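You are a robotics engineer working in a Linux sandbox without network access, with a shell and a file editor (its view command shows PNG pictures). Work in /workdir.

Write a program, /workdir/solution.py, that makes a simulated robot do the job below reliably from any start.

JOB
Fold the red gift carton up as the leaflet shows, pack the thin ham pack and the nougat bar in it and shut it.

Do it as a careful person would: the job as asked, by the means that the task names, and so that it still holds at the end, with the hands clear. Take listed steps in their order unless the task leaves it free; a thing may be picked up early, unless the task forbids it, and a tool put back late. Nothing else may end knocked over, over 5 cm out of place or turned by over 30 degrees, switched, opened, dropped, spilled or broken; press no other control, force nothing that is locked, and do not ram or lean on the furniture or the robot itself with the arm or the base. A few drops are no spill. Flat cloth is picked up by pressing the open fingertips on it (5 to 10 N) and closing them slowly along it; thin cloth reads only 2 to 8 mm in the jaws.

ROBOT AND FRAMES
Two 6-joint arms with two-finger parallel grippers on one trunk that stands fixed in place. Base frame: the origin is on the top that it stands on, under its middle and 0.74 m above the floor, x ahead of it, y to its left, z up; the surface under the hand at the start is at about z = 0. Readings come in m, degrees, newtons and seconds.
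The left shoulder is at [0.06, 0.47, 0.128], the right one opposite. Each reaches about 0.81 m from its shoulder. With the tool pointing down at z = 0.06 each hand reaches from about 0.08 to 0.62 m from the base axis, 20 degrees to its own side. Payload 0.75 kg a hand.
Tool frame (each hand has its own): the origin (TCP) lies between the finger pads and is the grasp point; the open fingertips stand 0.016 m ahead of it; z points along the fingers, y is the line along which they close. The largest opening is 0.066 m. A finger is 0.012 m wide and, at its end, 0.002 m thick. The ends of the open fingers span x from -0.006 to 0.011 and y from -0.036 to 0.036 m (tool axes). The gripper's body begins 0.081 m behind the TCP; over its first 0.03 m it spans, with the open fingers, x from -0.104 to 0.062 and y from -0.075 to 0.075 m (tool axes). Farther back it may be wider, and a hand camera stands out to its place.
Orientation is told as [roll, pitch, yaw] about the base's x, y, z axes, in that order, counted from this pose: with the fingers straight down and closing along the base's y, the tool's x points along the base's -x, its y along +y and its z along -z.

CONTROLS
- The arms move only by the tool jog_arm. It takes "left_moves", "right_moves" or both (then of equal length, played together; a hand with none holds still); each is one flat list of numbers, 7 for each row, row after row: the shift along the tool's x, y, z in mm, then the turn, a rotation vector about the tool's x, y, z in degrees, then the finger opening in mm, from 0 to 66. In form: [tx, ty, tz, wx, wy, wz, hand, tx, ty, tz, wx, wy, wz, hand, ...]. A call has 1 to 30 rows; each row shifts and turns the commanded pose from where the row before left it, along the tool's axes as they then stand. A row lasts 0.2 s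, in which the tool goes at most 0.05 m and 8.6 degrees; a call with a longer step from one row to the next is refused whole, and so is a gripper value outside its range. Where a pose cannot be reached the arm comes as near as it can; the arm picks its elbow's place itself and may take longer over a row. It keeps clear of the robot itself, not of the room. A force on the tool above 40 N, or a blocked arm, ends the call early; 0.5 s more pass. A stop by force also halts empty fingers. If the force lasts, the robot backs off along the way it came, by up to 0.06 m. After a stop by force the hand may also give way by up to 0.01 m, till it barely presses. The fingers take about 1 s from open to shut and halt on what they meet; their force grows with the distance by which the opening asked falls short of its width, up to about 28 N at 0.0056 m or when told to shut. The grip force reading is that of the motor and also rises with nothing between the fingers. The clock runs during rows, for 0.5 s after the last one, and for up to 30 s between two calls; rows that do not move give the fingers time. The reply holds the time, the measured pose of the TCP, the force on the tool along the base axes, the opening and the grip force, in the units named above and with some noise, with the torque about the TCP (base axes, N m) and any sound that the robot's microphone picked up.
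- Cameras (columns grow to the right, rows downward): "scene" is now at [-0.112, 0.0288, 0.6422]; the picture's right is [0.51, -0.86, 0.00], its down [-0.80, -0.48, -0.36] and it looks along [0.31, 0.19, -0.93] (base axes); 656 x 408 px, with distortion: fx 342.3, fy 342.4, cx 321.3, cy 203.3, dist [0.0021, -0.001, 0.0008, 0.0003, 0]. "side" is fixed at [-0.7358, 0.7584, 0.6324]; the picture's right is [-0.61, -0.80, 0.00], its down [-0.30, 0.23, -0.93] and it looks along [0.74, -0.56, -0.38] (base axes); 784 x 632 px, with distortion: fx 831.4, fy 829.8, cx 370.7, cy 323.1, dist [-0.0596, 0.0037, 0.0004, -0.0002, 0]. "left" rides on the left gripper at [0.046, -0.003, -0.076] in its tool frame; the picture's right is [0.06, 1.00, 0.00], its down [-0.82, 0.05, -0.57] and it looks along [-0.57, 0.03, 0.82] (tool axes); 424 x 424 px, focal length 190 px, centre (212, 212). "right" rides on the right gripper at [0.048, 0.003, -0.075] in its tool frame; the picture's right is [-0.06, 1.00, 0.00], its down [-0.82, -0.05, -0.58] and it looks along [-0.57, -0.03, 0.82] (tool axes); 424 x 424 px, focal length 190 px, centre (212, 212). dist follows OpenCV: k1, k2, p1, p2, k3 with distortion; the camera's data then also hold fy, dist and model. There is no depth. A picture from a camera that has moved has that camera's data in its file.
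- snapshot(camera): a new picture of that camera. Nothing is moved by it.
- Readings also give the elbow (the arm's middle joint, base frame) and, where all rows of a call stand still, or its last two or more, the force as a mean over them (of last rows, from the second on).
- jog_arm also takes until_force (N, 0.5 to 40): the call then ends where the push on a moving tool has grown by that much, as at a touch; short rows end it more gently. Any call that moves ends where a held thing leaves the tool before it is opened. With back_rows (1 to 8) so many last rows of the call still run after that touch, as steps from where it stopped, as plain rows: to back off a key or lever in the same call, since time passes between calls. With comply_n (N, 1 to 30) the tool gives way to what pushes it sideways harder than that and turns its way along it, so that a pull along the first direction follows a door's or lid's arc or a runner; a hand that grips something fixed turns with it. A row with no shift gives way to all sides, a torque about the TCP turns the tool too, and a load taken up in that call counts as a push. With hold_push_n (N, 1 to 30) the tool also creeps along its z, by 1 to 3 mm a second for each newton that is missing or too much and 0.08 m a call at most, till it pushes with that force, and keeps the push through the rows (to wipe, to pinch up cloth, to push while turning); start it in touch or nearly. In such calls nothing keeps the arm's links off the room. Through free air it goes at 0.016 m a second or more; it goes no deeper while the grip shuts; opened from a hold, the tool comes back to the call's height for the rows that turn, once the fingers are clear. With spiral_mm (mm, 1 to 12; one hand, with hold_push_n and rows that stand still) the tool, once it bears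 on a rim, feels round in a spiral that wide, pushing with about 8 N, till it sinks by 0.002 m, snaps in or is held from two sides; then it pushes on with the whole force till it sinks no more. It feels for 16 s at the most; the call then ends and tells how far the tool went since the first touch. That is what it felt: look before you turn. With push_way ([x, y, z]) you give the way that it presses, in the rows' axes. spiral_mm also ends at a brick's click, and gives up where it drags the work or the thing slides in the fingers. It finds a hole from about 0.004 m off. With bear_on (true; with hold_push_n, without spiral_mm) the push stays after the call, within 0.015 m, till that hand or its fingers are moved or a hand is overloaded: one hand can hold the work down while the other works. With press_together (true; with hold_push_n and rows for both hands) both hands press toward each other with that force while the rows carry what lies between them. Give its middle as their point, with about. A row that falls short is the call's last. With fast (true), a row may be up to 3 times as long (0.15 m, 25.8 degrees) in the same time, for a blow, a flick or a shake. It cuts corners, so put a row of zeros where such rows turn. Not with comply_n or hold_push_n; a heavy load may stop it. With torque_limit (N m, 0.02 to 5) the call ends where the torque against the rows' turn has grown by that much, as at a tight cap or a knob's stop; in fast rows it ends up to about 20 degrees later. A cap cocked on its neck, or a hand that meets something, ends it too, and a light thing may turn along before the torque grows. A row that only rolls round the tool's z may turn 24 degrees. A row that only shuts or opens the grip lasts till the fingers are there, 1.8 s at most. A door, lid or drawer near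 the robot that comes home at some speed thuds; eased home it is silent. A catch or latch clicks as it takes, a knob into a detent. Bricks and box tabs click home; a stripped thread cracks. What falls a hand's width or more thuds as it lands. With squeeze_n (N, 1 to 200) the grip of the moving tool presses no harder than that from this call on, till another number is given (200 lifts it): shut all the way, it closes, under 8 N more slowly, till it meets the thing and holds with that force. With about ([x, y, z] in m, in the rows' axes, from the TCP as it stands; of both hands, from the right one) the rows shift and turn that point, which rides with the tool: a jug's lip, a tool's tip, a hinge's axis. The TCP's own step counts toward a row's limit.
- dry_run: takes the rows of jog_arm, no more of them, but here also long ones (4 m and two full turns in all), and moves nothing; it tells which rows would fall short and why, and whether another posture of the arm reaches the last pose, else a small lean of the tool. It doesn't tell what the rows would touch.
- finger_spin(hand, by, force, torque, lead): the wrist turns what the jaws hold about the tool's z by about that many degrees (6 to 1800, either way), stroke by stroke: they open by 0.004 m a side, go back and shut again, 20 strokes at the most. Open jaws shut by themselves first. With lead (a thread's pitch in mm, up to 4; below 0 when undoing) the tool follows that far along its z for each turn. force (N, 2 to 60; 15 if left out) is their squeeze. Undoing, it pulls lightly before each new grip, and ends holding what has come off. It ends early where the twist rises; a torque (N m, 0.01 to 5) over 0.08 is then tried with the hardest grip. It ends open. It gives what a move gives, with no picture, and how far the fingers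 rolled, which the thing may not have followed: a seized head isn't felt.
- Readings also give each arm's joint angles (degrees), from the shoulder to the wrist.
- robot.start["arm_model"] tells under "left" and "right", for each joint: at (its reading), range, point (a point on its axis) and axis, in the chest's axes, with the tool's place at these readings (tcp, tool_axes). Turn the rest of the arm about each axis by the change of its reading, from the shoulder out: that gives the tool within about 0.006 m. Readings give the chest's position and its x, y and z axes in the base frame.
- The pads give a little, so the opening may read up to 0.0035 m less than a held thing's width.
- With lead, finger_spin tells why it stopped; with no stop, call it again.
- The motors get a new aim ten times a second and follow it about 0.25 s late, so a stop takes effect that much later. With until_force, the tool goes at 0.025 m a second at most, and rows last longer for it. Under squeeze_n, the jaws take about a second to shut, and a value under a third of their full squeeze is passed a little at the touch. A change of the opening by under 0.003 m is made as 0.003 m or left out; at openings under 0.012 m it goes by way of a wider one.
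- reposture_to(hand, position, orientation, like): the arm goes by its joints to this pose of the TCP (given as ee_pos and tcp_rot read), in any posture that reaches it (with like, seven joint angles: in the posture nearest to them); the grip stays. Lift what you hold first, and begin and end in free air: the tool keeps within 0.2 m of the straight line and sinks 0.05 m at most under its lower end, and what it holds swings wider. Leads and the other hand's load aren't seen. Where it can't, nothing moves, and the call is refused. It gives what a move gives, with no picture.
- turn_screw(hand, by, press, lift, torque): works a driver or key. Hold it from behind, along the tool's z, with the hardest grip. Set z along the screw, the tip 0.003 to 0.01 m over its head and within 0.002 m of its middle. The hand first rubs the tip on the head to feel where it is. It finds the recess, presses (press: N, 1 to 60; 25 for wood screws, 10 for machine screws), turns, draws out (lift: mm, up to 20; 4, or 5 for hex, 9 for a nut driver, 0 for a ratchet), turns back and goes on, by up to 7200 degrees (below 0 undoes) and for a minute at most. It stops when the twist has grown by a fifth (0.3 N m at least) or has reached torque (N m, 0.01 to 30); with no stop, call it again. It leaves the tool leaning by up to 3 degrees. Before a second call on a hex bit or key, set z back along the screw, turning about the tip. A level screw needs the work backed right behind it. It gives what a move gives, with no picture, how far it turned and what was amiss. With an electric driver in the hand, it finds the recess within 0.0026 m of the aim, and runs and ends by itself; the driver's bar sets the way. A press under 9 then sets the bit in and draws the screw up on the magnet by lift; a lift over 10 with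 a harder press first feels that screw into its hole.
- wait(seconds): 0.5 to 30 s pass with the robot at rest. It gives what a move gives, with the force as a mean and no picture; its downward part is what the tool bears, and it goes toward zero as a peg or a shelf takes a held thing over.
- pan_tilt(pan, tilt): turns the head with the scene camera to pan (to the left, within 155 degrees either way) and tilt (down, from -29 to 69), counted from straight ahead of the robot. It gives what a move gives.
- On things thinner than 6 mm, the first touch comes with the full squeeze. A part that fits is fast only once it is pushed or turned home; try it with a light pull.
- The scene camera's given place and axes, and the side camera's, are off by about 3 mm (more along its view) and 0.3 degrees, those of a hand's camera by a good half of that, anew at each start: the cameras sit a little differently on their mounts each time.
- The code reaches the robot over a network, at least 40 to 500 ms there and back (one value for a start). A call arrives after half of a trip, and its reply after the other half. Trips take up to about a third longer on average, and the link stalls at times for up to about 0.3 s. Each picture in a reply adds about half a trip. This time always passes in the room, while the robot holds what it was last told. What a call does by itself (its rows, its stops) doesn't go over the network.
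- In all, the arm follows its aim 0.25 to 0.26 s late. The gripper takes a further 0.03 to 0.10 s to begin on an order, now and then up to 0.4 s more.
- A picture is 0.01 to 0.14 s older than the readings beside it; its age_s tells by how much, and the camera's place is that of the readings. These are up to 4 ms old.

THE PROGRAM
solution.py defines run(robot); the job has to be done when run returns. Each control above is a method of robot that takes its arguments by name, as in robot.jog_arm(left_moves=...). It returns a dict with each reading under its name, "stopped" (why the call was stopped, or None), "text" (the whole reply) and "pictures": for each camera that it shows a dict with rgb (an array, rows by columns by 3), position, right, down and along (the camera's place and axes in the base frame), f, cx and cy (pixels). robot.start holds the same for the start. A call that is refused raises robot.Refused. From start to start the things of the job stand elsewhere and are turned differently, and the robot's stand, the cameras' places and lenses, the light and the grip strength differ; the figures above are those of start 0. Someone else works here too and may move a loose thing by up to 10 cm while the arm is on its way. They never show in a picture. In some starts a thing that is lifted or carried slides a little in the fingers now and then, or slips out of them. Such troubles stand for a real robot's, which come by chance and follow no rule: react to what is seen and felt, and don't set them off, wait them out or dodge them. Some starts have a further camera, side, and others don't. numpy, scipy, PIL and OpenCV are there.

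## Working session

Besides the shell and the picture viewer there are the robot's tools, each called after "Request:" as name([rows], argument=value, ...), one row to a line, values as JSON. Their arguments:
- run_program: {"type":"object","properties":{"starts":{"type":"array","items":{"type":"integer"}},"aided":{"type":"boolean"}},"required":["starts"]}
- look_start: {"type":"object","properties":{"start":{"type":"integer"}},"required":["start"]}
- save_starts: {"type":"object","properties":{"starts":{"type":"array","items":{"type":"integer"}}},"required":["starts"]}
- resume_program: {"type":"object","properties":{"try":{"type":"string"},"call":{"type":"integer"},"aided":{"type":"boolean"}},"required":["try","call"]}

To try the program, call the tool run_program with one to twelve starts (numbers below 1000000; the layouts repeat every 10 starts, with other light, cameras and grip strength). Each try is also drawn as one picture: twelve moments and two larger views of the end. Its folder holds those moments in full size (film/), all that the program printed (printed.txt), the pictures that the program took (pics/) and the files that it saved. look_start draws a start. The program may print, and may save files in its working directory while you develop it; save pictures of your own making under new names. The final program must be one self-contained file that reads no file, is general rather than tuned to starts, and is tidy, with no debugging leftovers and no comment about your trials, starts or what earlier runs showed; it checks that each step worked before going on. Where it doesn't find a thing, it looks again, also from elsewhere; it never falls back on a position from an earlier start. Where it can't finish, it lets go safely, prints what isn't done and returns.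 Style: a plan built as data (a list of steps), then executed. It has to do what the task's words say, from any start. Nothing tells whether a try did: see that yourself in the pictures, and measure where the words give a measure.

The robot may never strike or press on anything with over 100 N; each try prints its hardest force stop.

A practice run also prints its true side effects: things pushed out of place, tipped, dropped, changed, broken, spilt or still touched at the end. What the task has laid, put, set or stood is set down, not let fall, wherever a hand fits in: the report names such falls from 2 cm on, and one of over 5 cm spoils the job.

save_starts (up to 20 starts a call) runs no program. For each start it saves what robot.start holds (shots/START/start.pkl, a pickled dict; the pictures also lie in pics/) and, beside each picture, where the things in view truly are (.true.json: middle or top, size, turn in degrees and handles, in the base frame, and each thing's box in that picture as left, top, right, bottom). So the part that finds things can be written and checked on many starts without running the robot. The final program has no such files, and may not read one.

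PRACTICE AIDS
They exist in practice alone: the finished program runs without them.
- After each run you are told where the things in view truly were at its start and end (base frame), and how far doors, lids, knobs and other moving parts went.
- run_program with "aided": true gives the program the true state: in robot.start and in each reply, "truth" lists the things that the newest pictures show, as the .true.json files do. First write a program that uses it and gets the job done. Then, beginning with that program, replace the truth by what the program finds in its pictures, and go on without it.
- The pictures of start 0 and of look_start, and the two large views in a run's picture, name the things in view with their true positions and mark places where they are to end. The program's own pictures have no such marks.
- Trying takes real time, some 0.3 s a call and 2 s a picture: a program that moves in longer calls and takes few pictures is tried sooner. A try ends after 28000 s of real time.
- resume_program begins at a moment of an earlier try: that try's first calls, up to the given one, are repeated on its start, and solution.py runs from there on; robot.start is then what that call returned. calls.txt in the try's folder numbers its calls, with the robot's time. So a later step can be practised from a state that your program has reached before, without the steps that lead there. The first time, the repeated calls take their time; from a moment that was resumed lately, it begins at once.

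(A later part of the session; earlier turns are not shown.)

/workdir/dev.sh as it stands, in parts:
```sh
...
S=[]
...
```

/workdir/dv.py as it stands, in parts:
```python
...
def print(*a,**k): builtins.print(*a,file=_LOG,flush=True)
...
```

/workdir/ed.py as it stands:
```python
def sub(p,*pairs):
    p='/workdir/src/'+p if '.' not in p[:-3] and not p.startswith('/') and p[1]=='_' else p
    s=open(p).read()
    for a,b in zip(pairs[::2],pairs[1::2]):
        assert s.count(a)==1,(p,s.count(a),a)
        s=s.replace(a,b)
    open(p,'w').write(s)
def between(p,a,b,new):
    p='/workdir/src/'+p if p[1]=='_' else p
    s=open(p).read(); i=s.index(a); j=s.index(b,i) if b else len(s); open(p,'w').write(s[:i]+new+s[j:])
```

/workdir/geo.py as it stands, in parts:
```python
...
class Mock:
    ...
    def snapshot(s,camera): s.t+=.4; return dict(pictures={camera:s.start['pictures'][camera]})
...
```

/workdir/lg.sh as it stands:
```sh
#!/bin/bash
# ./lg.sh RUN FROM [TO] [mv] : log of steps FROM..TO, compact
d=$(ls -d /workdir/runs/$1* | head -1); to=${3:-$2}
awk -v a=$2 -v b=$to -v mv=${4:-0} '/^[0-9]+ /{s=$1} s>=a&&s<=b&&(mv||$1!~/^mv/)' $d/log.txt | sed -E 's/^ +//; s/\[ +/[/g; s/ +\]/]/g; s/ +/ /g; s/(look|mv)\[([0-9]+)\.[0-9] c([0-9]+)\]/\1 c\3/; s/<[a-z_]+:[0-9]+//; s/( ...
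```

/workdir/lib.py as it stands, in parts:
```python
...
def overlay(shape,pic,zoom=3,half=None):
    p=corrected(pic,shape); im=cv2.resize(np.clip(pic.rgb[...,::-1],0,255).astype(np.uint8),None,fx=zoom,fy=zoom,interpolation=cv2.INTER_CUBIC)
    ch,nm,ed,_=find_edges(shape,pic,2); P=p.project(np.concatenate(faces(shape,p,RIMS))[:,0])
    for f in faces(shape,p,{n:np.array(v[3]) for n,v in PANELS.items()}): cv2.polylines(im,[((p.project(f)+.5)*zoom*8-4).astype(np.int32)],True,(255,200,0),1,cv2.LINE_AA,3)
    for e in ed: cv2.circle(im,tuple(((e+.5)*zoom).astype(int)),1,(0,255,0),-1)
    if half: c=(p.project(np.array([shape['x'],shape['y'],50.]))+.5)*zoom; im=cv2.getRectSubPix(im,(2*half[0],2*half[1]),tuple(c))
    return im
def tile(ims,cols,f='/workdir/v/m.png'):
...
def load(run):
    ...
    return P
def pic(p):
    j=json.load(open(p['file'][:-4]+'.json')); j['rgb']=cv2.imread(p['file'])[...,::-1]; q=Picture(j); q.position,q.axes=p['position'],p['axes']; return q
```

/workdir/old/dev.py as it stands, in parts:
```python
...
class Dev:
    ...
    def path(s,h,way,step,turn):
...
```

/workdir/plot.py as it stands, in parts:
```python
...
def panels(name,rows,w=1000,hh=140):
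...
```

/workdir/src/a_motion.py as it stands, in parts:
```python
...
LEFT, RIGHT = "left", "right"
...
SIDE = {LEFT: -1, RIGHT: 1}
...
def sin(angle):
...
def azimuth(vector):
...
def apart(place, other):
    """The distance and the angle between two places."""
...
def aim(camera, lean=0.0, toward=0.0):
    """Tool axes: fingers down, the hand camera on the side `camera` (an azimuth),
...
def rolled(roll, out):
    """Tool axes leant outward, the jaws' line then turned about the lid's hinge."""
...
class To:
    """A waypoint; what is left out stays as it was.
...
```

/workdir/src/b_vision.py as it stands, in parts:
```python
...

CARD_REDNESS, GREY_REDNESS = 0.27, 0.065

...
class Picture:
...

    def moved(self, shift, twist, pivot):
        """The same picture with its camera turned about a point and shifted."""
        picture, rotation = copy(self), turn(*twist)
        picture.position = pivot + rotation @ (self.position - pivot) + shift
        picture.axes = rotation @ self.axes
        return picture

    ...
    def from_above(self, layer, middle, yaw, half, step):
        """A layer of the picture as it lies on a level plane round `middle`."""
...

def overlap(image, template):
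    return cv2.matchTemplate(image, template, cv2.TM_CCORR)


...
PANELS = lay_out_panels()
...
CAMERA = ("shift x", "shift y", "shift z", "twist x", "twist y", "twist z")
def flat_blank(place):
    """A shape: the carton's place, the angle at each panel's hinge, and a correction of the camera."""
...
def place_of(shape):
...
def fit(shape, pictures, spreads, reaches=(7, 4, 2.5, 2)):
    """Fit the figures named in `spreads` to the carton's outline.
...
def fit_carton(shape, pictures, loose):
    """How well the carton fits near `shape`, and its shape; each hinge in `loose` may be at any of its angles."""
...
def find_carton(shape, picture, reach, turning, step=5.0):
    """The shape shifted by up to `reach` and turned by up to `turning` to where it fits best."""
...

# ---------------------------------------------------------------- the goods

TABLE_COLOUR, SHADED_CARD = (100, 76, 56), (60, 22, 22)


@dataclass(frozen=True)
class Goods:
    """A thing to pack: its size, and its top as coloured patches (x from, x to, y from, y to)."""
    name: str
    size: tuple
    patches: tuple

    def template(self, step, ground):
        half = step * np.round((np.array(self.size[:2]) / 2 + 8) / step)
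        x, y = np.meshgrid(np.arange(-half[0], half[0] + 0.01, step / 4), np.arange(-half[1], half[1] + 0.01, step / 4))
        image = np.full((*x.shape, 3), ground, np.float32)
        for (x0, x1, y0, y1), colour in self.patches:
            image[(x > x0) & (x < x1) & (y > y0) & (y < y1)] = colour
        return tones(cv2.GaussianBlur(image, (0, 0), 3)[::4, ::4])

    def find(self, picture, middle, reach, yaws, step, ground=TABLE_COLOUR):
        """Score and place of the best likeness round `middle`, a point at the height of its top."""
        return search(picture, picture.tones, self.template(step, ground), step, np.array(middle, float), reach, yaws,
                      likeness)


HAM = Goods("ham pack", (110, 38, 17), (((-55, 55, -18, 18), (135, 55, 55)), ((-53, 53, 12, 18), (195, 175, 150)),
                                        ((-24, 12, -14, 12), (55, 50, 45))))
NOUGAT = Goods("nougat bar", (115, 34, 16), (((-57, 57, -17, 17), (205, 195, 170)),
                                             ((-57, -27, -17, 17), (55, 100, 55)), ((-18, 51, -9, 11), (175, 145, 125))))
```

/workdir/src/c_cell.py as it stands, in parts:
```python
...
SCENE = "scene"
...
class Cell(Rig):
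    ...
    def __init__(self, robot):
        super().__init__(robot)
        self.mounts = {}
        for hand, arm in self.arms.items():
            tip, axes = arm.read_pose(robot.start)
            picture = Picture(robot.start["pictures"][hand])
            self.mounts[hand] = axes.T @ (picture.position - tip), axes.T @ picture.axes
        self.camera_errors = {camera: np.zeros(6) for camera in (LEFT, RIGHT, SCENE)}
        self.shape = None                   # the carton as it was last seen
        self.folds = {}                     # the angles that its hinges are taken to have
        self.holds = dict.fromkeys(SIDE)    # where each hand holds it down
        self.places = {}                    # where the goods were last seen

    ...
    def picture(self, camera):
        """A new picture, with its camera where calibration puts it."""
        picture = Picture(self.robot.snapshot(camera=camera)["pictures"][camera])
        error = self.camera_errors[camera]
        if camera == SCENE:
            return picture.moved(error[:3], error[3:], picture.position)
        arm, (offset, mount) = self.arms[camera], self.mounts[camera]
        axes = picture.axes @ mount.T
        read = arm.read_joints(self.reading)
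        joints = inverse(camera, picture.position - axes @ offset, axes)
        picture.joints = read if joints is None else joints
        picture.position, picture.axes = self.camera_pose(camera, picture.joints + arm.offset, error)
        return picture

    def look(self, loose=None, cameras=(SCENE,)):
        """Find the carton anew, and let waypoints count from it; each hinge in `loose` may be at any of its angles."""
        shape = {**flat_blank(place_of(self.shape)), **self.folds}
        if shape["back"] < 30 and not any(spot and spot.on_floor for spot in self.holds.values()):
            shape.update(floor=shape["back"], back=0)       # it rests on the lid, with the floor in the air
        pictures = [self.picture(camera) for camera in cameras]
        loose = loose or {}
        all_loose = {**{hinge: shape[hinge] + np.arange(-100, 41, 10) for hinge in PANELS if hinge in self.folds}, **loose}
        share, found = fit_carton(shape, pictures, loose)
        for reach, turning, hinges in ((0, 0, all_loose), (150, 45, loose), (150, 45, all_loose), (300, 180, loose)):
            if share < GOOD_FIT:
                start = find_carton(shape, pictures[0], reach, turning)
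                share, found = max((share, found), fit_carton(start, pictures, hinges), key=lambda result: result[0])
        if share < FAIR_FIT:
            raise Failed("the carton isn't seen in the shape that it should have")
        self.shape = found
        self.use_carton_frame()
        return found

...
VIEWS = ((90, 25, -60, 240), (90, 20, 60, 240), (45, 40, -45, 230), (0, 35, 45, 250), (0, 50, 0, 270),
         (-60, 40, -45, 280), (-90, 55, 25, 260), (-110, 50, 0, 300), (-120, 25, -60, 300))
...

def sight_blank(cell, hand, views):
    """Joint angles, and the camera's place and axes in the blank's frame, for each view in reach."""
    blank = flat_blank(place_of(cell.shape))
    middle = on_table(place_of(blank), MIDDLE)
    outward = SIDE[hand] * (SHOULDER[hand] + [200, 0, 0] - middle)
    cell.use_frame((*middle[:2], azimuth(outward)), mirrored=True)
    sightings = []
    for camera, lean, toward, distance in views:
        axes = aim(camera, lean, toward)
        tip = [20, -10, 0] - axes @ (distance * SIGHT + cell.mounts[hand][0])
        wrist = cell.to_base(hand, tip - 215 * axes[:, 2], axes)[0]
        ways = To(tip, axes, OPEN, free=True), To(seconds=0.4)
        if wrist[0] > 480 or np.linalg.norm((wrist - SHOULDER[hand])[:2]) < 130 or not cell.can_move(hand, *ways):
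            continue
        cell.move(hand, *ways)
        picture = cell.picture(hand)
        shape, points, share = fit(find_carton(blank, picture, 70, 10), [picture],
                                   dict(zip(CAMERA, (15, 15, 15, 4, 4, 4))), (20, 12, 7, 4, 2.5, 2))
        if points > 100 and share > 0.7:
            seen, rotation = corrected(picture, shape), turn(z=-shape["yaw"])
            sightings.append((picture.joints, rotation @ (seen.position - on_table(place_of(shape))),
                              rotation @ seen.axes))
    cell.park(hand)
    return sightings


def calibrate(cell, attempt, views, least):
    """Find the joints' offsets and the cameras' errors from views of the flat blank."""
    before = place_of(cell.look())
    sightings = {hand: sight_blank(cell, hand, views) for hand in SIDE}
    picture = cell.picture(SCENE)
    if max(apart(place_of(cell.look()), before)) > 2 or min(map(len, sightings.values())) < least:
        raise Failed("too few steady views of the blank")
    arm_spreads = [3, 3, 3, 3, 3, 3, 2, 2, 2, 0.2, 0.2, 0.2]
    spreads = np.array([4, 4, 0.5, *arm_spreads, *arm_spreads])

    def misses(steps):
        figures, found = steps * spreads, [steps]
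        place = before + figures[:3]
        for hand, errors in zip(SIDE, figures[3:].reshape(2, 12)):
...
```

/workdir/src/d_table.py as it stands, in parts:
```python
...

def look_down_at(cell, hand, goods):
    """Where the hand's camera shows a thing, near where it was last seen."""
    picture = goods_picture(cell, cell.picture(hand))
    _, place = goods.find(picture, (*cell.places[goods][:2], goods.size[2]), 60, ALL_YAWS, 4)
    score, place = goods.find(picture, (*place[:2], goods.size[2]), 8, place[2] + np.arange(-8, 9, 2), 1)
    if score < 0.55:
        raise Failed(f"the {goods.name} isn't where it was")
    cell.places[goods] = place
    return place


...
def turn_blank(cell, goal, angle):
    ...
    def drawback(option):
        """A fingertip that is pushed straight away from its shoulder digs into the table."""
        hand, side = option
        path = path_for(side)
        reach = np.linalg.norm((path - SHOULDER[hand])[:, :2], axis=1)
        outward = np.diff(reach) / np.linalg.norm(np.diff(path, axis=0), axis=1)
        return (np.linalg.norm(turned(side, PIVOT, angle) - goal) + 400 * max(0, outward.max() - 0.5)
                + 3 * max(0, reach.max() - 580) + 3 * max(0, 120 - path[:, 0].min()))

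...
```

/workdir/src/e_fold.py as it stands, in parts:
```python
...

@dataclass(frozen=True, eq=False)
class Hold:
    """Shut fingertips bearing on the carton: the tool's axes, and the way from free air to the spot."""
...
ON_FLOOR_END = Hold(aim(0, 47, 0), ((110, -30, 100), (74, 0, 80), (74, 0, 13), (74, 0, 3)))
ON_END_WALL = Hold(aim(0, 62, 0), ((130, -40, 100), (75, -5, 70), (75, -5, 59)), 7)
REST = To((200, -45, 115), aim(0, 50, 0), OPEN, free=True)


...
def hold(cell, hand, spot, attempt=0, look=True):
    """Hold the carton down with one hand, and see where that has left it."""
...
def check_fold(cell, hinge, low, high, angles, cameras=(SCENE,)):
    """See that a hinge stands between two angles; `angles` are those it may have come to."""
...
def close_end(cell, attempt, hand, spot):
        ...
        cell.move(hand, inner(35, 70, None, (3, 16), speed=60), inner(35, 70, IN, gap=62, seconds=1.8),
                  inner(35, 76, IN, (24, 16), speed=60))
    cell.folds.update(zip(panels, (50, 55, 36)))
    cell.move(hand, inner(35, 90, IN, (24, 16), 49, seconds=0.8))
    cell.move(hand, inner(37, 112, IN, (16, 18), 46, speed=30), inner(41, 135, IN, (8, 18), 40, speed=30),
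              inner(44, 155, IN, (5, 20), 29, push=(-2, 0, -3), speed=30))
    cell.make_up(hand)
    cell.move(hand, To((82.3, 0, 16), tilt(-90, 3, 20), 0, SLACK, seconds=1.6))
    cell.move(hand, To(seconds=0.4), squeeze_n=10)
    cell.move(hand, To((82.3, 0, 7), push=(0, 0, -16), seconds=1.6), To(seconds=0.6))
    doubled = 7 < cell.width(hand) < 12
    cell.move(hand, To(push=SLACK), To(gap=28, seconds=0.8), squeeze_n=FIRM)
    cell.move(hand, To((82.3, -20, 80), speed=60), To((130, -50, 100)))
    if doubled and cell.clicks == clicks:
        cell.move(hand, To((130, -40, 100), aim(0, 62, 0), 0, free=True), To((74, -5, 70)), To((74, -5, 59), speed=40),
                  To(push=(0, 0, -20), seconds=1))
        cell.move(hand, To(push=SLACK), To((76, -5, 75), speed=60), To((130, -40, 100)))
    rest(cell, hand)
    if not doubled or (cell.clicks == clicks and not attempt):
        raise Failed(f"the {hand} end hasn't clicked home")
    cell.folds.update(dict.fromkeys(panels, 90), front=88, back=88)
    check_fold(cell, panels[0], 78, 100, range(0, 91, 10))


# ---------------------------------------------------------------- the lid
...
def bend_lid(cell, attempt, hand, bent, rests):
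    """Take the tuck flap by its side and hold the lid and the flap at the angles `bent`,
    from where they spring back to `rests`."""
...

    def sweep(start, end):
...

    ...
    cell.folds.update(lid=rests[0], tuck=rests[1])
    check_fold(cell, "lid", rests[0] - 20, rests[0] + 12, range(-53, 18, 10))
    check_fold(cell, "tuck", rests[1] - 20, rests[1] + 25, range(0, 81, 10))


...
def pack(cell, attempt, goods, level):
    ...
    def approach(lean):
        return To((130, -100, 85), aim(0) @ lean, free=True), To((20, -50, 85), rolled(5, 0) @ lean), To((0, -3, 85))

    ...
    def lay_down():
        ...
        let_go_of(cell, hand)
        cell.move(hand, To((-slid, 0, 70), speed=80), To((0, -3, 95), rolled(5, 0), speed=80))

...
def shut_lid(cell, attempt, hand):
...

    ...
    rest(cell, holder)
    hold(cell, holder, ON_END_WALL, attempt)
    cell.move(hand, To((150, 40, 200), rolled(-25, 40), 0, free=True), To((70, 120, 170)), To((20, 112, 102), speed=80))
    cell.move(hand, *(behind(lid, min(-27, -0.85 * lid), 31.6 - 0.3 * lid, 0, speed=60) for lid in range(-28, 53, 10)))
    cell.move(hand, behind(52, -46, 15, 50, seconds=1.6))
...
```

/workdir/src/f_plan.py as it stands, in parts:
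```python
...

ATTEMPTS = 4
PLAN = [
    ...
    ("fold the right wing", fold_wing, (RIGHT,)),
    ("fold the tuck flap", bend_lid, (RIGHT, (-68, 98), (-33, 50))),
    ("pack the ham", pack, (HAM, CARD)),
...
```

```bash
cd /workdir && python - <<'E'
from ed import *
sub('e_fold.py',"squeeze_n=10)","squeeze_n=12)","push=(0, 0, -16), seconds=1.6)","push=(0, 0, -19), seconds=1.6)",
"    if doubled and cell.clicks == clicks:\n","    if doubled:\n",
"""ON_END_WALL = Hold(aim(0, 62, 0), ((130, -40, 100), (75, -5, 70), (75, -5, 59)), 7)
""","""ON_END_WALL = Hold(aim(0, 62, 0), ((130, -40, 100), (75, -5, 70), (75, -5, 59)), 7)
BESIDE_WING = Hold(aim(0, 62, 0), ((130, -40, 100), (81, -15, 70), (81, -15, 59)), 3)
""",
"    hold(cell, holder, ON_END_WALL, attempt)\n","    hold(cell, holder, BESIDE_WING, attempt)\n",
"for lid in range(-28, 53, 10)))","for lid in range(-38, 53, 10)))",
"""front=88, back=88)
    check_fold(cell, panels[0], 78, 100, range(0, 91, 10))
""","""front=88, back=88)
    check_fold(cell, panels[0], 78, 100, range(0, 91, 10))
    cell.locked.update(panels, ("front", "back", f"{hand} front ear", f"{hand} back ear"))
""",
"range(-53, 18, 10))","range(-58, 18, 10))",
"rolled(5, 0) @ lean), To((0, -3, 85))","rolled(4, 0) @ lean), To((0, -3, 85))","To((0, -3, 95), rolled(5, 0), speed=80)","To((0, -3, 95), rolled(4, 0), speed=80)")
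sub('f_plan.py',"(-68, 98), (-33, 50)","(-80, 98), (-38, 50)")
sub('c_cell.py',"""        self.holds = dict.fromkeys(SIDE) ""","""        self.locked = set()                 # the hinges that can move no more
        self.holds = dict.fromkeys(SIDE) """,
"""        all_loose = {**{hinge: shape[hinge] + np.arange(-100, 41, 10) for hinge in PANELS if hinge in self.folds}, **loose}
""","""        all_loose = {hinge: shape[hinge] + np.arange(-100, 41, 10) for hinge in self.folds if hinge not in self.locked}
        all_loose.update(loose)
""",
"""        self.camera_errors = {camera: np.zeros(6) for camera in (LEFT, RIGHT, SCENE)}
""","""        self.camera_errors = {camera: np.zeros(6) for camera in (LEFT, RIGHT, SCENE)}
        self.gains = {camera: colour_gains(robot.start["pictures"][camera]) for camera in self.camera_errors}
""",
"""        picture = Picture(self.robot.snapshot(camera=camera)["pictures"][camera])
""","""        picture = Picture(self.robot.snapshot(camera=camera)["pictures"][camera], self.gains[camera])
""")
between('b_vision.py',"CARD_REDNESS, GREY","    def moved(",'''TABLE_COLOUR, SHADED_CARD = (100, 76, 56), (60, 22, 22)
TABLE_RATIO, CARD_RATIO = 1.32, 2.4         # of red to green
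CARD_REDNESS, GREY_REDNESS = 0.27, 0.065
BURNT = 247


def contrast(first, second):
    return (first - second) / (first + second + 10)


def tones(rgb):
    """Brightness, redness and yellowness, weighted so that each tells about as much."""
    red, green, blue = np.moveaxis(rgb, -1, 0)
    return np.dstack([0.3 * green, 200 * contrast(red, green), 180 * contrast(green, blue)])


class Picture:
    """A picture, balanced on the table's colour, with the place of its camera."""

    def __init__(self, data, gains=(1, 1, 1)):
        self.position = 1000 * np.array(data["position"])
        self.axes = Rotation.from_matrix(np.column_stack([data[k] for k in ("right", "down", "along")])).as_matrix()
        self.focal = np.array([data["f"], data.get("fy", data["f"])])
        self.centre = np.array([data["cx"], data["cy"]])
        self.distortion = data.get("dist", np.zeros(5))
        self.raw = cv2.GaussianBlur(data["rgb"].astype(np.float32), (0, 0), 0.7)
        rgb = self.raw * np.float32(gains)
        red, green, blue = np.moveaxis(rgb, -1, 0)
        burnt, redness = self.raw[..., 0] > BURNT, contrast(red, green)
        wood = (redness > 0.07) & (redness < 0.22) & (green > 50) & ~burnt
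        if wood.mean() > 0.02:
            red *= TABLE_RATIO / np.median(red[wood] / green[wood])
        # Where red is burnt out, card still differs from the table in being less yellow.
        cardlike = np.clip((blue / (green + 1) - 0.8) / 0.08, 0, 1) * (self.raw[..., 1] < 215)
        red[burnt] = np.maximum(red, green * cardlike * CARD_RATIO)[burnt]
        redness = contrast(red, green)
        self.excess = red - TABLE_RATIO * green
        self.tones = tones(rgb)
        self.card = (redness > CARD_REDNESS).astype(np.float32)
        self.wood = ((redness > GREY_REDNESS) | burnt) * (1 - self.card)
        self.clear = np.maximum(self.wood, (green > 140) * (1 - self.card))

''')
sub('b_vision.py',"""TABLE_COLOUR, SHADED_CARD = (100, 76, 56), (60, 22, 22)


@dataclass""","""@dataclass""","""# ---------------------------------------------------------------- the goods

@dataclass""","""# ---------------------------------------------------------------- the goods

@dataclass""",
"""def overlap(image, template):""",'''def colour_gains(data):
    """The gains for red, green and blue that give the table its usual colour in a camera's pictures."""
    picture = Picture(data)
    colours = picture.from_above(picture.raw, (325, 0, 0), 0, (135, 600), 6).reshape(-1, 3)
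    colours = colours[colours[:, 1] > 10]
    if len(colours) > 100:
        colours = colours[(colours[:, 0] > 0.6 * np.percentile(colours[:, 0], 75)) & (colours[:, 0] < BURNT)]
    if len(colours) < 100:
        return np.ones(3)
    ratios = colours[:, 0] / colours[:, 1]
    colour = np.median(colours[np.abs(ratios / np.percentile(ratios, 25) - 1.04) < 0.1], 0)
    balance = np.clip(np.divide(TABLE_COLOUR, colour) * colour[1] / TABLE_COLOUR[1], 0.7, 1.4)
    return balance * np.clip(colour[1], 70, 115) / colour[1]


def overlap(image, template):''')
E
sed -i 's/im=cv2.resize(np.clip(pic.rgb/im=cv2.resize(np.clip(pic.raw/' lib.py
python - <<'E'
s=open('/workdir/lib.py').read()
s=s[:s.index('def pic(p):')]+'''def data(f,mod=None):
    j=json.load(open(f[:-4]+'.json')); j['rgb']=cv2.imread(f)[...,::-1]
    if mod is not None: j['rgb']=np.clip(j['rgb']*np.array(mod),0,255).astype(np.uint8)
    return j
_G={}
def pic(p,mod=None):
    k=(os.path.dirname(p['file']),p['cam'],mod)
    if k not in _G: _G[k]=colour_gains(data(f'{k[0]}/000_{k[1]}.png',mod))
    q=Picture(data(p['file'],mod),_G[k]); q.position,q.axes=p['position'],p['axes']; return q
'''
open('/workdir/lib.py','w').write(s)
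E
cat > /tmp/t.py <<'E'
from lib import *
R=[]
for d in sorted(glob.glob('shots/*'))+glob.glob('runs/054_start32'):
    for cam in ('scene','left','right'):
        D=data(f'{d}/pics/000_{cam}.png'); g=colour_gains(D); R.append((d,cam,g[0]/g[1],g[1],g[2]/g[1]))
for k,name in ((2,'r'),(3,'g'),(4,'b')):
    S=sorted(R,key=lambda r:r[k]); print(name,[(r[0][-8:],r[1],round(float(r[k]),2)) for r in S[:4]],round(float(S[len(S)//2][k]),2),[(r[0][-8:],r[1],round(float(r[k]),2)) for r in S[-5:]])
exec(open('src/c_cell.py').read().split('class Cell')[0])
P=load('054_start32'); ims=[]
for p in P[:10]:
    q=pic(p)
    if p['cam']=='scene': continue
    blank=flat_blank(place_of(p['shape']))
    shape,points,share=fit(find_carton(blank,q,70,10),[q],dict(zip(CAMERA,(15,15,15,4,4,4))),(20,12,7,4,2.5,2))
    print(p['cam'],points,round(share,2),np.array([shape[k] for k in CAMERA]))
E
python - < /tmp/t.py
```

```text
r [('shots/60', 'right', 0.89), ('shots/18', 'right', 0.93), ('shots/5', 'scene', 0.93), ('shots/93', 'right', 0.93)] 1.0 [('shots/61', 'left', 1.1), ('shots/87', 'scene', 1.1), ('shots/74', 'right', 1.1), ('shots/95', 'left', 1.1), ('shots/69', 'left', 1.25)]
g [('_start32', 'left', 0.65), ('shots/7', 'right', 0.82), ('shots/63', 'scene', 0.85), ('shots/6', 'scene', 0.87)] 1.0 [('shots/69', 'left', 1.12), ('shots/68', 'left', 1.13), ('shots/84', 'left', 1.15), ('shots/81', 'left', 1.17), ('shots/70', 'left', 1.17)]
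b [('shots/69', 'left', 0.82), ('shots/96', 'right', 0.87), ('shots/6', 'right', 0.88), ('shots/95', 'left', 0.88)] 0.98 [('shots/63', 'scene', 1.08), ('shots/60', 'right', 1.08), ('shots/52', 'right', 1.09), ('shots/2', 'left', 1.09), ('shots/76', 'scene', 1.09)]
left 28 0.14 [-7.5 -6.3 -9.1 -0.9 -1.9  0.8]
left 12 0.07 [32.8 -1.6 -8.   1.8  7.2 -1.1]
right 166 0.94 [28.9  0.5 -1.9  0.1  3.2  4.8]
right 189 0.89 [32.8 -2.6 -0.9  0.2  3.4  3.8]
right 236 0.86 [ 34.7 -51.3   3.3   1.6   2.5   2.2]
right 246 0.96 [ 11.4 -22.5   5.2   1.8   2.3   2.3]
right 243 0.98 [15.2  5.1 -0.7  0.1  2.7 -0.3]
```

```bash
cd /workdir && cat > /tmp/t.py <<'E'
from lib import *
P=load('054_start32'); ims=[]
for p in P[2:4]:
    q=pic(p); print(list(__import__('lib')._G.values()))
    ims+= [q.raw[...,::-1].astype(np.uint8), np.dstack([q.clear*120,q.wood*120,q.card*255]).astype(np.uint8), np.clip(q.excess[...,None]*[1,1,1]+100,0,255).astype(np.uint8)]
tile(ims,3)
E
python - < /tmp/t.py
```

```text
[array([0.7, 0.7, 0.6])]
[array([0.7, 0.7, 0.6])]
```

View /workdir/v/m.png

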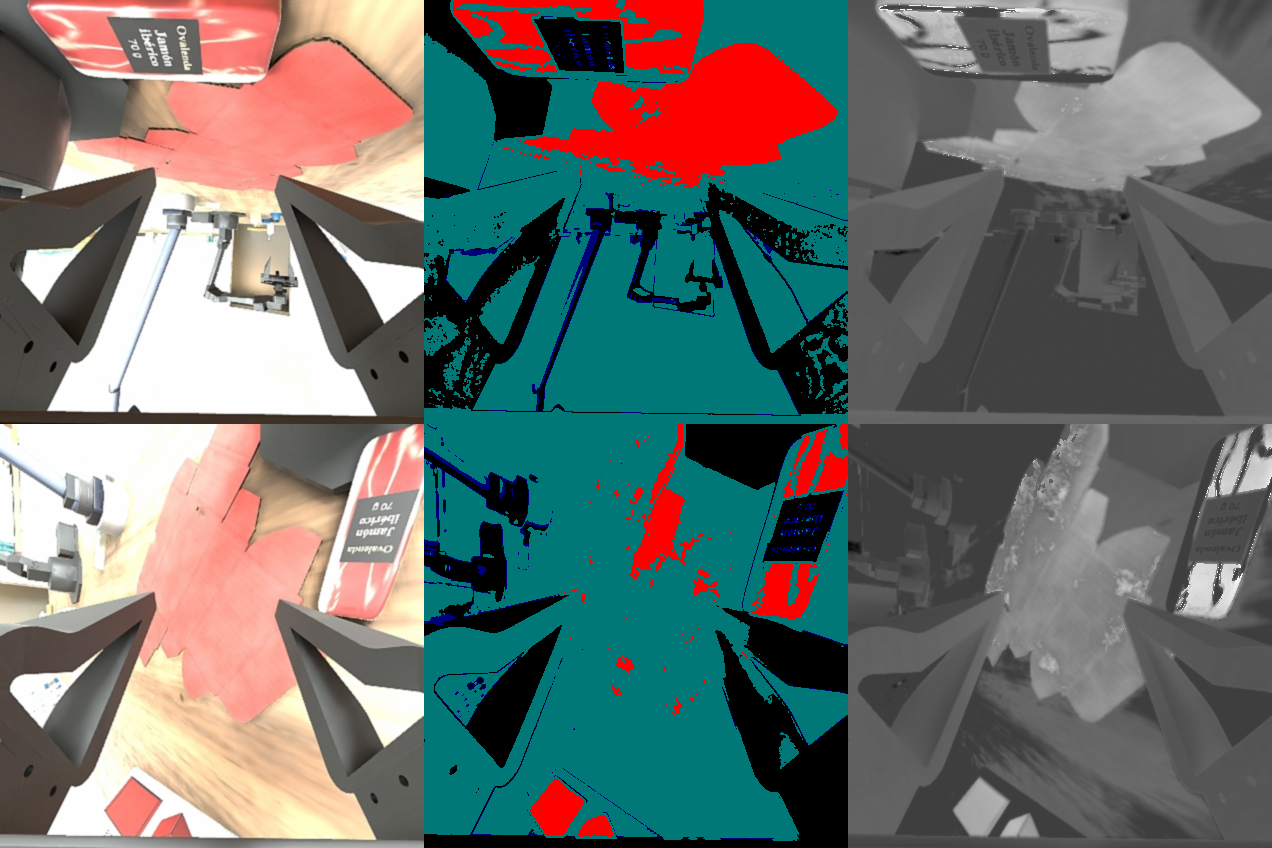

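```bash
cd /workdir && cat > /tmp/t.py <<'E'
from lib import *
np.set_printoptions(precision=2)
for f in ('runs/054_start32/pics/000_left.png','shots/69/pics/000_left.png','shots/60/pics/000_right.png','shots/12/pics/000_left.png'):
    D=data(f); print(colour_gains(D)); p=Picture(D)
    c=p.from_above(p.raw,(325,0,0),0,(135,600),6).reshape(-1,3); c=c[c[:,1]>10]; c=c[c[:,0]>.6*np.percentile(c[:,0],75)]
    _,l,C=cv2.kmeans(c,6,None,(3,20,.1),3,2); 
    for k in np.argsort(C[:,1]): print('  ',(l==k).sum(),C[k].round(),C[k]/C[k][1])
E
python - < /tmp/t.py
```

```text
[0.7  0.65 0.61]
   1256 [253. 138. 126.] [1.83 1.   0.91]
   357 [195. 157. 126.] [1.24 1.   0.8 ]
   798 [212. 172. 137.] [1.23 1.   0.79]
   581 [233. 189. 148.] [1.23 1.   0.78]
   481 [249. 211. 168.] [1.18 1.   0.8 ]
   374 [254. 239. 194.] [1.06 1.   0.81]
[1.4  1.12 0.91]
   718 [79. 38. 41.] [2.08 1.   1.08]
   403 [55. 51. 47.] [1.08 1.   0.93]
   653 [62. 59. 54.] [1.06 1.   0.91]
   702 [70. 66. 60.] [1.06 1.   0.9 ]
   299 [79. 73. 67.] [1.07 1.   0.91]
   23 [126. 137. 132.] [0.92 1.   0.96]
[0.89 1.   1.08]
   385 [170.  64.  52.] [2.64 1.   0.81]
   1171 [184.  68.  55.] [2.71 1.   0.82]
   248 [130.  83.  57.] [1.58 1.   0.69]
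   768 [143.  95.  65.] [1.5  1.   0.68]
   719 [155. 105.  72.] [1.48 1.   0.69]
   290 [172. 119.  82.] [1.45 1.   0.69]
[1.02 1.   0.98]
   1266 [130.  54.  48.] [2.4  1.   0.89]
   1209 [87. 67. 51.] [1.3  1.   0.76]
   1059 [98. 76. 57.] [1.3  1.   0.75]
   652 [109.  86.  66.] [1.26 1.   0.77]
   366 [123.  98.  77.] [1.25 1.   0.79]
   11 [167. 151. 125.] [1.11 1.   0.83]
```

```bash
cd /workdir && python - <<'E'
from ed import *
sub('b_vision.py',"(blue / (green + 1) - 0.8) / 0.08, 0, 1) * (self.raw[..., 1] < 215)","(blue / (green + 1) - 0.77) / 0.05, 0, 1) * (self.raw[..., 1] < 215)",
"        red[burnt] = np.maximum(red, green * cardlike * CARD_RATIO)[burnt]\n","        red[burnt] = np.maximum(red, green * (TABLE_RATIO + cardlike * (CARD_RATIO - TABLE_RATIO)))[burnt]\n")
E
cat > /tmp/t.py <<'E'
from lib import *
exec(open('src/c_cell.py').read().split('class Cell')[0])
def cal(p,mod=None):
    q=pic(p,mod); blank=flat_blank(place_of(p['shape']))
    shape,points,share=fit(find_carton(blank,q,70,10),[q],dict(zip(CAMERA,(15,15,15,4,4,4))),(20,12,7,4,2.5,2))
    return points,share,np.array([shape[k] for k in CAMERA])
P=load('054_start32')
for p in P[2:4]: print(cal(p))
P=load('054_start36')
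MODS=(None,(1.9,1.9,1.9),(.62,.78,.92),(1.5,1.3,1.1))
for p in [p for p in P if p['step']==5 and p['cam']!='scene'][::2]:
    r=[cal(p,m) for m in MODS]; print(p['cam'],*(f'{a} {b:.2f} d{np.abs(c-r[0][2])[:3].max():.1f} |' for a,b,c in r))
for p in [p for p in P if p['step']>5 and p['cam']=='scene' and 'check_fold' in p['where']][::2]:
    sh={**flat_blank(place_of(p['shape'])),**p['folds']}; r=[fit_carton(sh,[pic(p,m)],{}) for m in MODS]
    print(p['step'],*(f'{a:.2f} d{apart(place_of(b),place_of(r[0][1]))[0]:.1f} |' for a,b in r))
for p in [p for p in P if 'look_down_at' in p['where'] or 'locate' in p['where']][:10]:
    o=[]
    for m in MODS:
        q=pic(p,m); o.append(' '.join(f'{g.find(q,(200,100,g.size[2]),520,range(0,360,10),4)[0]:.2f}' for g in (HAM,NOUGAT)))
    print(p['step'],p['cam'],' | '.join(o))
E
time python - < /tmp/t.py
```

```text
(np.int64(188), np.float64(0.7230769230769231), array([ 12.9, -25.6,  -1.9,   1.2,   0.2,  -5.6]))
(np.int64(165), np.float64(0.6762295081967213), array([-3.6, -6. ,  1. ,  1.3, -0.7, -0.2]))
left 190 0.79 d0.0 | 178 0.74 d0.5 | 190 0.80 d0.0 | 192 0.80 d0.1 |
left 219 0.92 d0.0 | 221 0.92 d0.2 | 219 0.92 d0.0 | 219 0.91 d0.0 |
left 260 0.91 d0.0 | 250 0.87 d0.0 | 259 0.92 d0.0 | 258 0.90 d0.0 |
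left 279 0.93 d0.0 | 272 0.91 d5.2 | 279 0.93 d0.1 | 279 0.93 d0.1 |
left 209 0.89 d0.0 | 211 0.88 d0.2 | 210 0.89 d0.0 | 210 0.89 d0.1 |
right 177 0.80 d0.0 | 157 0.68 d1.8 | 173 0.79 d0.0 | 163 0.71 d0.1 |
right 213 0.89 d0.0 | 181 0.73 d3.5 | 211 0.89 d0.0 | 172 0.73 d5.7 |
right 276 0.96 d0.0 | 258 0.90 d0.9 | 278 0.97 d0.0 | 272 0.95 d0.0 |
right 273 0.96 d0.0 | 224 0.79 d2.1 | 273 0.96 d0.0 | 272 0.95 d0.0 |
6 0.65 d0.0 | 0.64 d0.2 | 0.62 d0.1 | 0.64 d0.1 |
8 0.90 d0.0 | 0.90 d0.0 | 0.89 d0.0 | 0.90 d0.0 |
10 0.96 d0.0 | 0.96 d0.0 | 0.96 d0.0 | 0.96 d0.0 |
12 0.86 d0.0 | 0.87 d0.0 | 0.86 d0.1 | 0.87 d0.1 |
13 0.96 d0.0 | 0.96 d0.1 | 0.96 d0.1 | 0.96 d0.0 |
15 0.98 d0.0 | 0.98 d0.0 | 0.98 d0.1 | 0.99 d0.1 |
17 0.92 d0.0 | 0.92 d0.1 | 0.93 d0.1 | 0.93 d0.1 |
19 0.93 d0.0 | 0.94 d0.1 | 0.94 d0.1 | 0.94 d0.1 |
20 0.92 d0.0 | 0.93 d0.1 | 0.93 d0.1 | 0.94 d0.1 |
2 scene 0.65 0.87 | 0.61 0.81 | 0.65 0.88 | 0.63 0.76
2 right 0.51 0.82 | 0.49 0.83 | 0.51 0.83 | 0.51 0.80
2 right 0.50 0.65 | 0.42 0.58 | 0.50 0.65 | 0.48 0.65
2 scene 0.67 0.91 | 0.63 0.86 | 0.67 0.91 | 0.65 0.83
3 scene 0.67 0.91 | 0.63 0.87 | 0.67 0.91 | 0.65 0.83
21 scene 0.65 0.90 | 0.60 0.86 | 0.64 0.90 | 0.62 0.82
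21 left 0.77 0.38 | 0.75 0.46 | 0.77 0.39 | 0.74 0.52
21 left 0.78 0.13 | 0.74 0.19 | 0.77 0.13 | 0.72 0.14
21 scene 0.63 0.90 | 0.56 0.85 | 0.63 0.90 | 0.58 0.82
21 left 0.78 0.43 | 0.75 0.43 | 0.78 0.43 | 0.75 0.43
real	1m48.015s
user	1m47.505s
sys	0m0.620s
```

```bash
cd /workdir && W=170 ./lg.sh 054_start39 4 4 1 | grep -E "look|touch_down|turn_blank|Attempt|drag" | head -40; W=170 ./lg.sh 054_start36 21 21 1 | grep -v park | head -30
```

```text
look c56 slide_blank:1028 err[-7.5 -2.1 -0.7] n294/0.98 
c57 touch_down:969 l to[290 163 4] e[-0.2 1.4 0.8] F[-2 5 16] w0.0 
c58 drag:978 l to[296 117 5] e[1.9 1.2 -0.3] F[-2 7 9] w0.0 
c59 drag:978 l to[301 72 5] e[2.6 1.7 -0.1] F[-2 8 10] w0.0 
c60 drag:978 l to[307 26 4] e[3.1 2.1 -0.2] F[-2 8 10] w0.0 
c61 drag:978 l to[312 -20 4] e[2.9 1.4 -0.5] F[-2 7 10] w0.0 
look c65 slide_blank:1028 err[-6.4 -1.2 -0.4] n295/0.99 moved[-167.5 66.8 -4]
c66 touch_down:969 l to[319 167 1] e[0.8 1.9 0.6] F[-1 1 14] w0.0 
c67 turn_blank:1019 l to[190 117 2] e[-0.5 1.5 -1.9] F[1 4 3] w0.0 
look c70 slide_blank:1028 err[-5.8 1.7 -0.9] n293/0.97 moved[-0.5 47.4 25]
c72 touch_down:969 r to[388 -172 1] e[-0.2 -0.8 0.3] F[2 1 13] w0.0 
c73 turn_blank:1019 r to[453 -56 1] e[1 5.8 5.9] F[3 3 -0] w0.0 
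look c77 slide_blank:1028 err[-5.7 3.3 -0.2] n299/0.98 moved[26.2 -30.3 24]
c79 touch_down:969 r to[154 112 1] e[-1 -1.2 0.5] F[-1 -6 9] w0.0 
!! 243.1 jog_arm turn_blank:1019 right hand out of reach, approached as far as the arm can: row 12 (row 12: the arm would meet the robot's body; short by 0.008 m and 0.0 
Attempt 1 to slide the blank between the arms failed: a move ended early (out of reach).
look c89 slide_blank:1028 err[-3.4 4.6 -0.1] n296/0.98 moved[2.2 28.4 16]
c91 touch_down:969 r to[123 42 1] e[-1.6 -0.2 0.5] F[0 -2 12] w0.0 
c92 turn_blank:1019 r to[113 -80 2] e[-2 -0.2 0.1] F[0 6 1] w0.0 
look c95 slide_blank:1028 err[-1.2 5.8 -1.1] n294/0.99 moved[1.4 41 24]
c96 touch_down:969 r to[296 -74 4] e[-1.9 0.1 0.1] F[-0 -3 14] w0.0 
c97 drag:978 r to[304 -30 4] e[1 -1.3 -0.1] F[-1 -8 10] w0.0 
c98 drag:978 r to[313 15 4] e[1.4 -1.8 0.3] F[-2 -7 9] w0.0 
look c102 slide_blank:1028 err[-1.7 6.6 -0.4] n297/0.99 moved[-54.8 -69 -1]
c104 touch_down:969 r to[135 20 1] e[-3.1 -0.2 0.5] F[0 -2 11] w0.0 
c105 turn_blank:1019 r to[172 -97 1] e[-2.1 1.5 0.2] F[0 4 2] w0.0 
look c108 slide_blank:1028 err[0.8 7 -0.2] n294/0.99 moved[-2.4 37.5 22]
c110 touch_down:969 l to[478 81 1] e[0.2 1.4 2.7] F[-4 4 13] w0.0 
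c111 turn_blank:1019 l to[382 149 4] e[0.4 1 -0.7] F[4 -2 2] w0.0 
look c114 slide_blank:1028 err[3.1 4.9 -1] n295/0.98 moved[25.9 -29.2 26]
c115 touch_down:969 r to[179 -132 1] e[-1.7 -0 -0.6] F[0 -0 8] w0.0 
c116 turn_blank:1019 r to[278 -181 0] e[-6.5 2.6 -0.1] F[-8 -1 6] w0.0 
look c119 slide_blank:1028 err[4.9 3.6 -1.1] n292/1.00 moved[0.3 36.7 18]
c121 touch_down:969 r to[344 -9 4] e[-0.4 0 -0.1] F[1 -0 14] w0.0 
c122 drag:978 r to[321 3 4] e[-1.7 -0.8 0.3] F[3 2 4] w0.0 
look c126 slide_blank:1028 err[4.8 4 -1.2] n296/1.00 moved[-8.3 -15.9 0]
21 pack the ham [970.5 c336 cpu21]
c337 release:1072 l to[120 -50 100] e[-0.4 -2.2 -0.9] F[-4 2 0] w0.0 
look c340 pack:1372 err[1.6 5.2 -0.7] n196/0.87 ~B:89 ~lid:-31 tuck=51 moved[-2 0.2 0]
find[c341] locate:856 ham pack r520 0.65 at[204.5 534.8 -40] err[7.4 -8.5 -7]
c342 pick:898 l to[205 535 100] e[0.2 -0 -1.3] F[2 -1 1] w65.7 
find[c343] look_down_at:885 ham pack r60 0.78 at[210.5 545.2 -30] err[6.8 3.4 3]
find[c343] look_down_at:886 ham pack r8 0.81 at[210.9 543.8 -32] err[7.8 2.5 1]
c344 grasp_for:874 l to[211 544 100] e[-0.2 0 -0.9] F[-2 -2 -1] w65.7 
dry left hand would fall short: row 1 (row 1: the arm would meet the robot's body; short by 0.045 m and 0.0 degrees; no clear posture reaches the last pose from here; it 
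c347 pick:901 l to[211 544 28] e[-0.2 0.1 -0.9] F[1 1 1] w65.7 
find[c348] look_down_at:885 ham pack r60 0.80 at[210.9 543.8 -30] err[7.8 2.5 3]
find[c348] look_down_at:886 ham pack r8 0.81 at[211.7 543.3 -32] err[8.8 2.5 1]
c349 pick:904 l to[211 544 8] e[0.7 -0.1 -1.8] F[0 -0 1] w65.7 
c350 pick:905 l to[211 544 8] e[-0.5 -0.1 -3.2] F[3 0 3] w37.9 
c351 pick:907 l to[211 544 40] e[0.2 -0.5 -2.2] F[-0 1 -2] w38.4 
look c352 pack:1382 err[1.6 4.9 -0.7] n191/0.89 ~B:88 ~lid:-30 
!! 1009.5 jog_arm pack:1383 stopped in row 1 (left hand): the held thing left the tool
Attempt 1 to pack the ham failed: a move ended early (stopped in row 1 (left hand): the held thing left the tool).
c356 withdraw:1474 l to[556 -56 40] e[-0.1 0.3 0.2] F[-0 -1 0] w0.0 
c357 withdraw:1476 l to[544 -40 107] e[-1.2 0.2 -0.1] F[1 -0 -2] w0.0 
c359 withdraw:1474 r to[330 -13 194] e[0 0 0.2] F[-1 1 -0] w64.0 
look c363 pack:1372 err[1.3 4.7 -1.1] n201/0.89 ~B:88 ~lid:-32 
c365 pack:1375 l to[-0 -3 85] e[2.4 1.8 -0.8] F[6 -3 -1] w45.1 
find[c366] offset_of:1348 ham pack r(60, 24) 0.06 at[337.3 -63.2 -71.1] err[321.2 -532.7 -52.1]
c367 leave:1358 l to[150 -90 110] e[0.8 -0.9 -0.4] F[-3 1 0] w45.1 
find[c369] locate:856 ham pack r520 0.60 at[209.4 535 -20] err[5.5 -8.7 -1]
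c370 pick:898 l to[209 535 100] e[0.2 -1 -0.3] F[3 1 1] w64.4 
find[c371] look_down_at:885 ham pack r60 0.79 at[212.1 542.6 -20] err[5.6 -0.7 -1]
find[c371] look_down_at:886 ham pack r8 0.81 at[214.6 543.8 -18] err[7.6 1.4 1]
c372 grasp_for:874 l to[215 544 100] e[-1.2 -0.2 -0.4] F[-2 -2 -2] w64.4 
```

```bash
cd /workdir && python - <<'E'
from ed import *
sub('d_table.py',"3 * max(0, 120 - path[:, 0].min())","3 * max(0, 160 - path[:, 0].min())")
sub('f_plan.py',"ATTEMPTS = 4","ATTEMPTS = 5")
sub('c_cell.py',"def sight_blank(cell, hand, views):","def sight_blank(cell, hand, views, swing):",
"azimuth(outward)), mirrored=True)","azimuth(outward) + swing), mirrored=True)","points > 100 and share > 0.7:","points > 100 and share > 0.65:",
"sight_blank(cell, hand, views) for hand in SIDE}","sight_blank(cell, hand, VIEWS if attempt else views, 15 * sin(90 * attempt)) for hand in SIDE}",
"min(map(len, sightings.values())) < least:","min(map(len, sightings.values())) < max(1, least - attempt):")
E
timeout 550 python geo.py -q 2>&1 | tail; ./dev.sh "hands=1"
```

```text
([], 664, 208, array([87.3, 20.2, 23.9, 45.1, 16.3, 11.1]))
```

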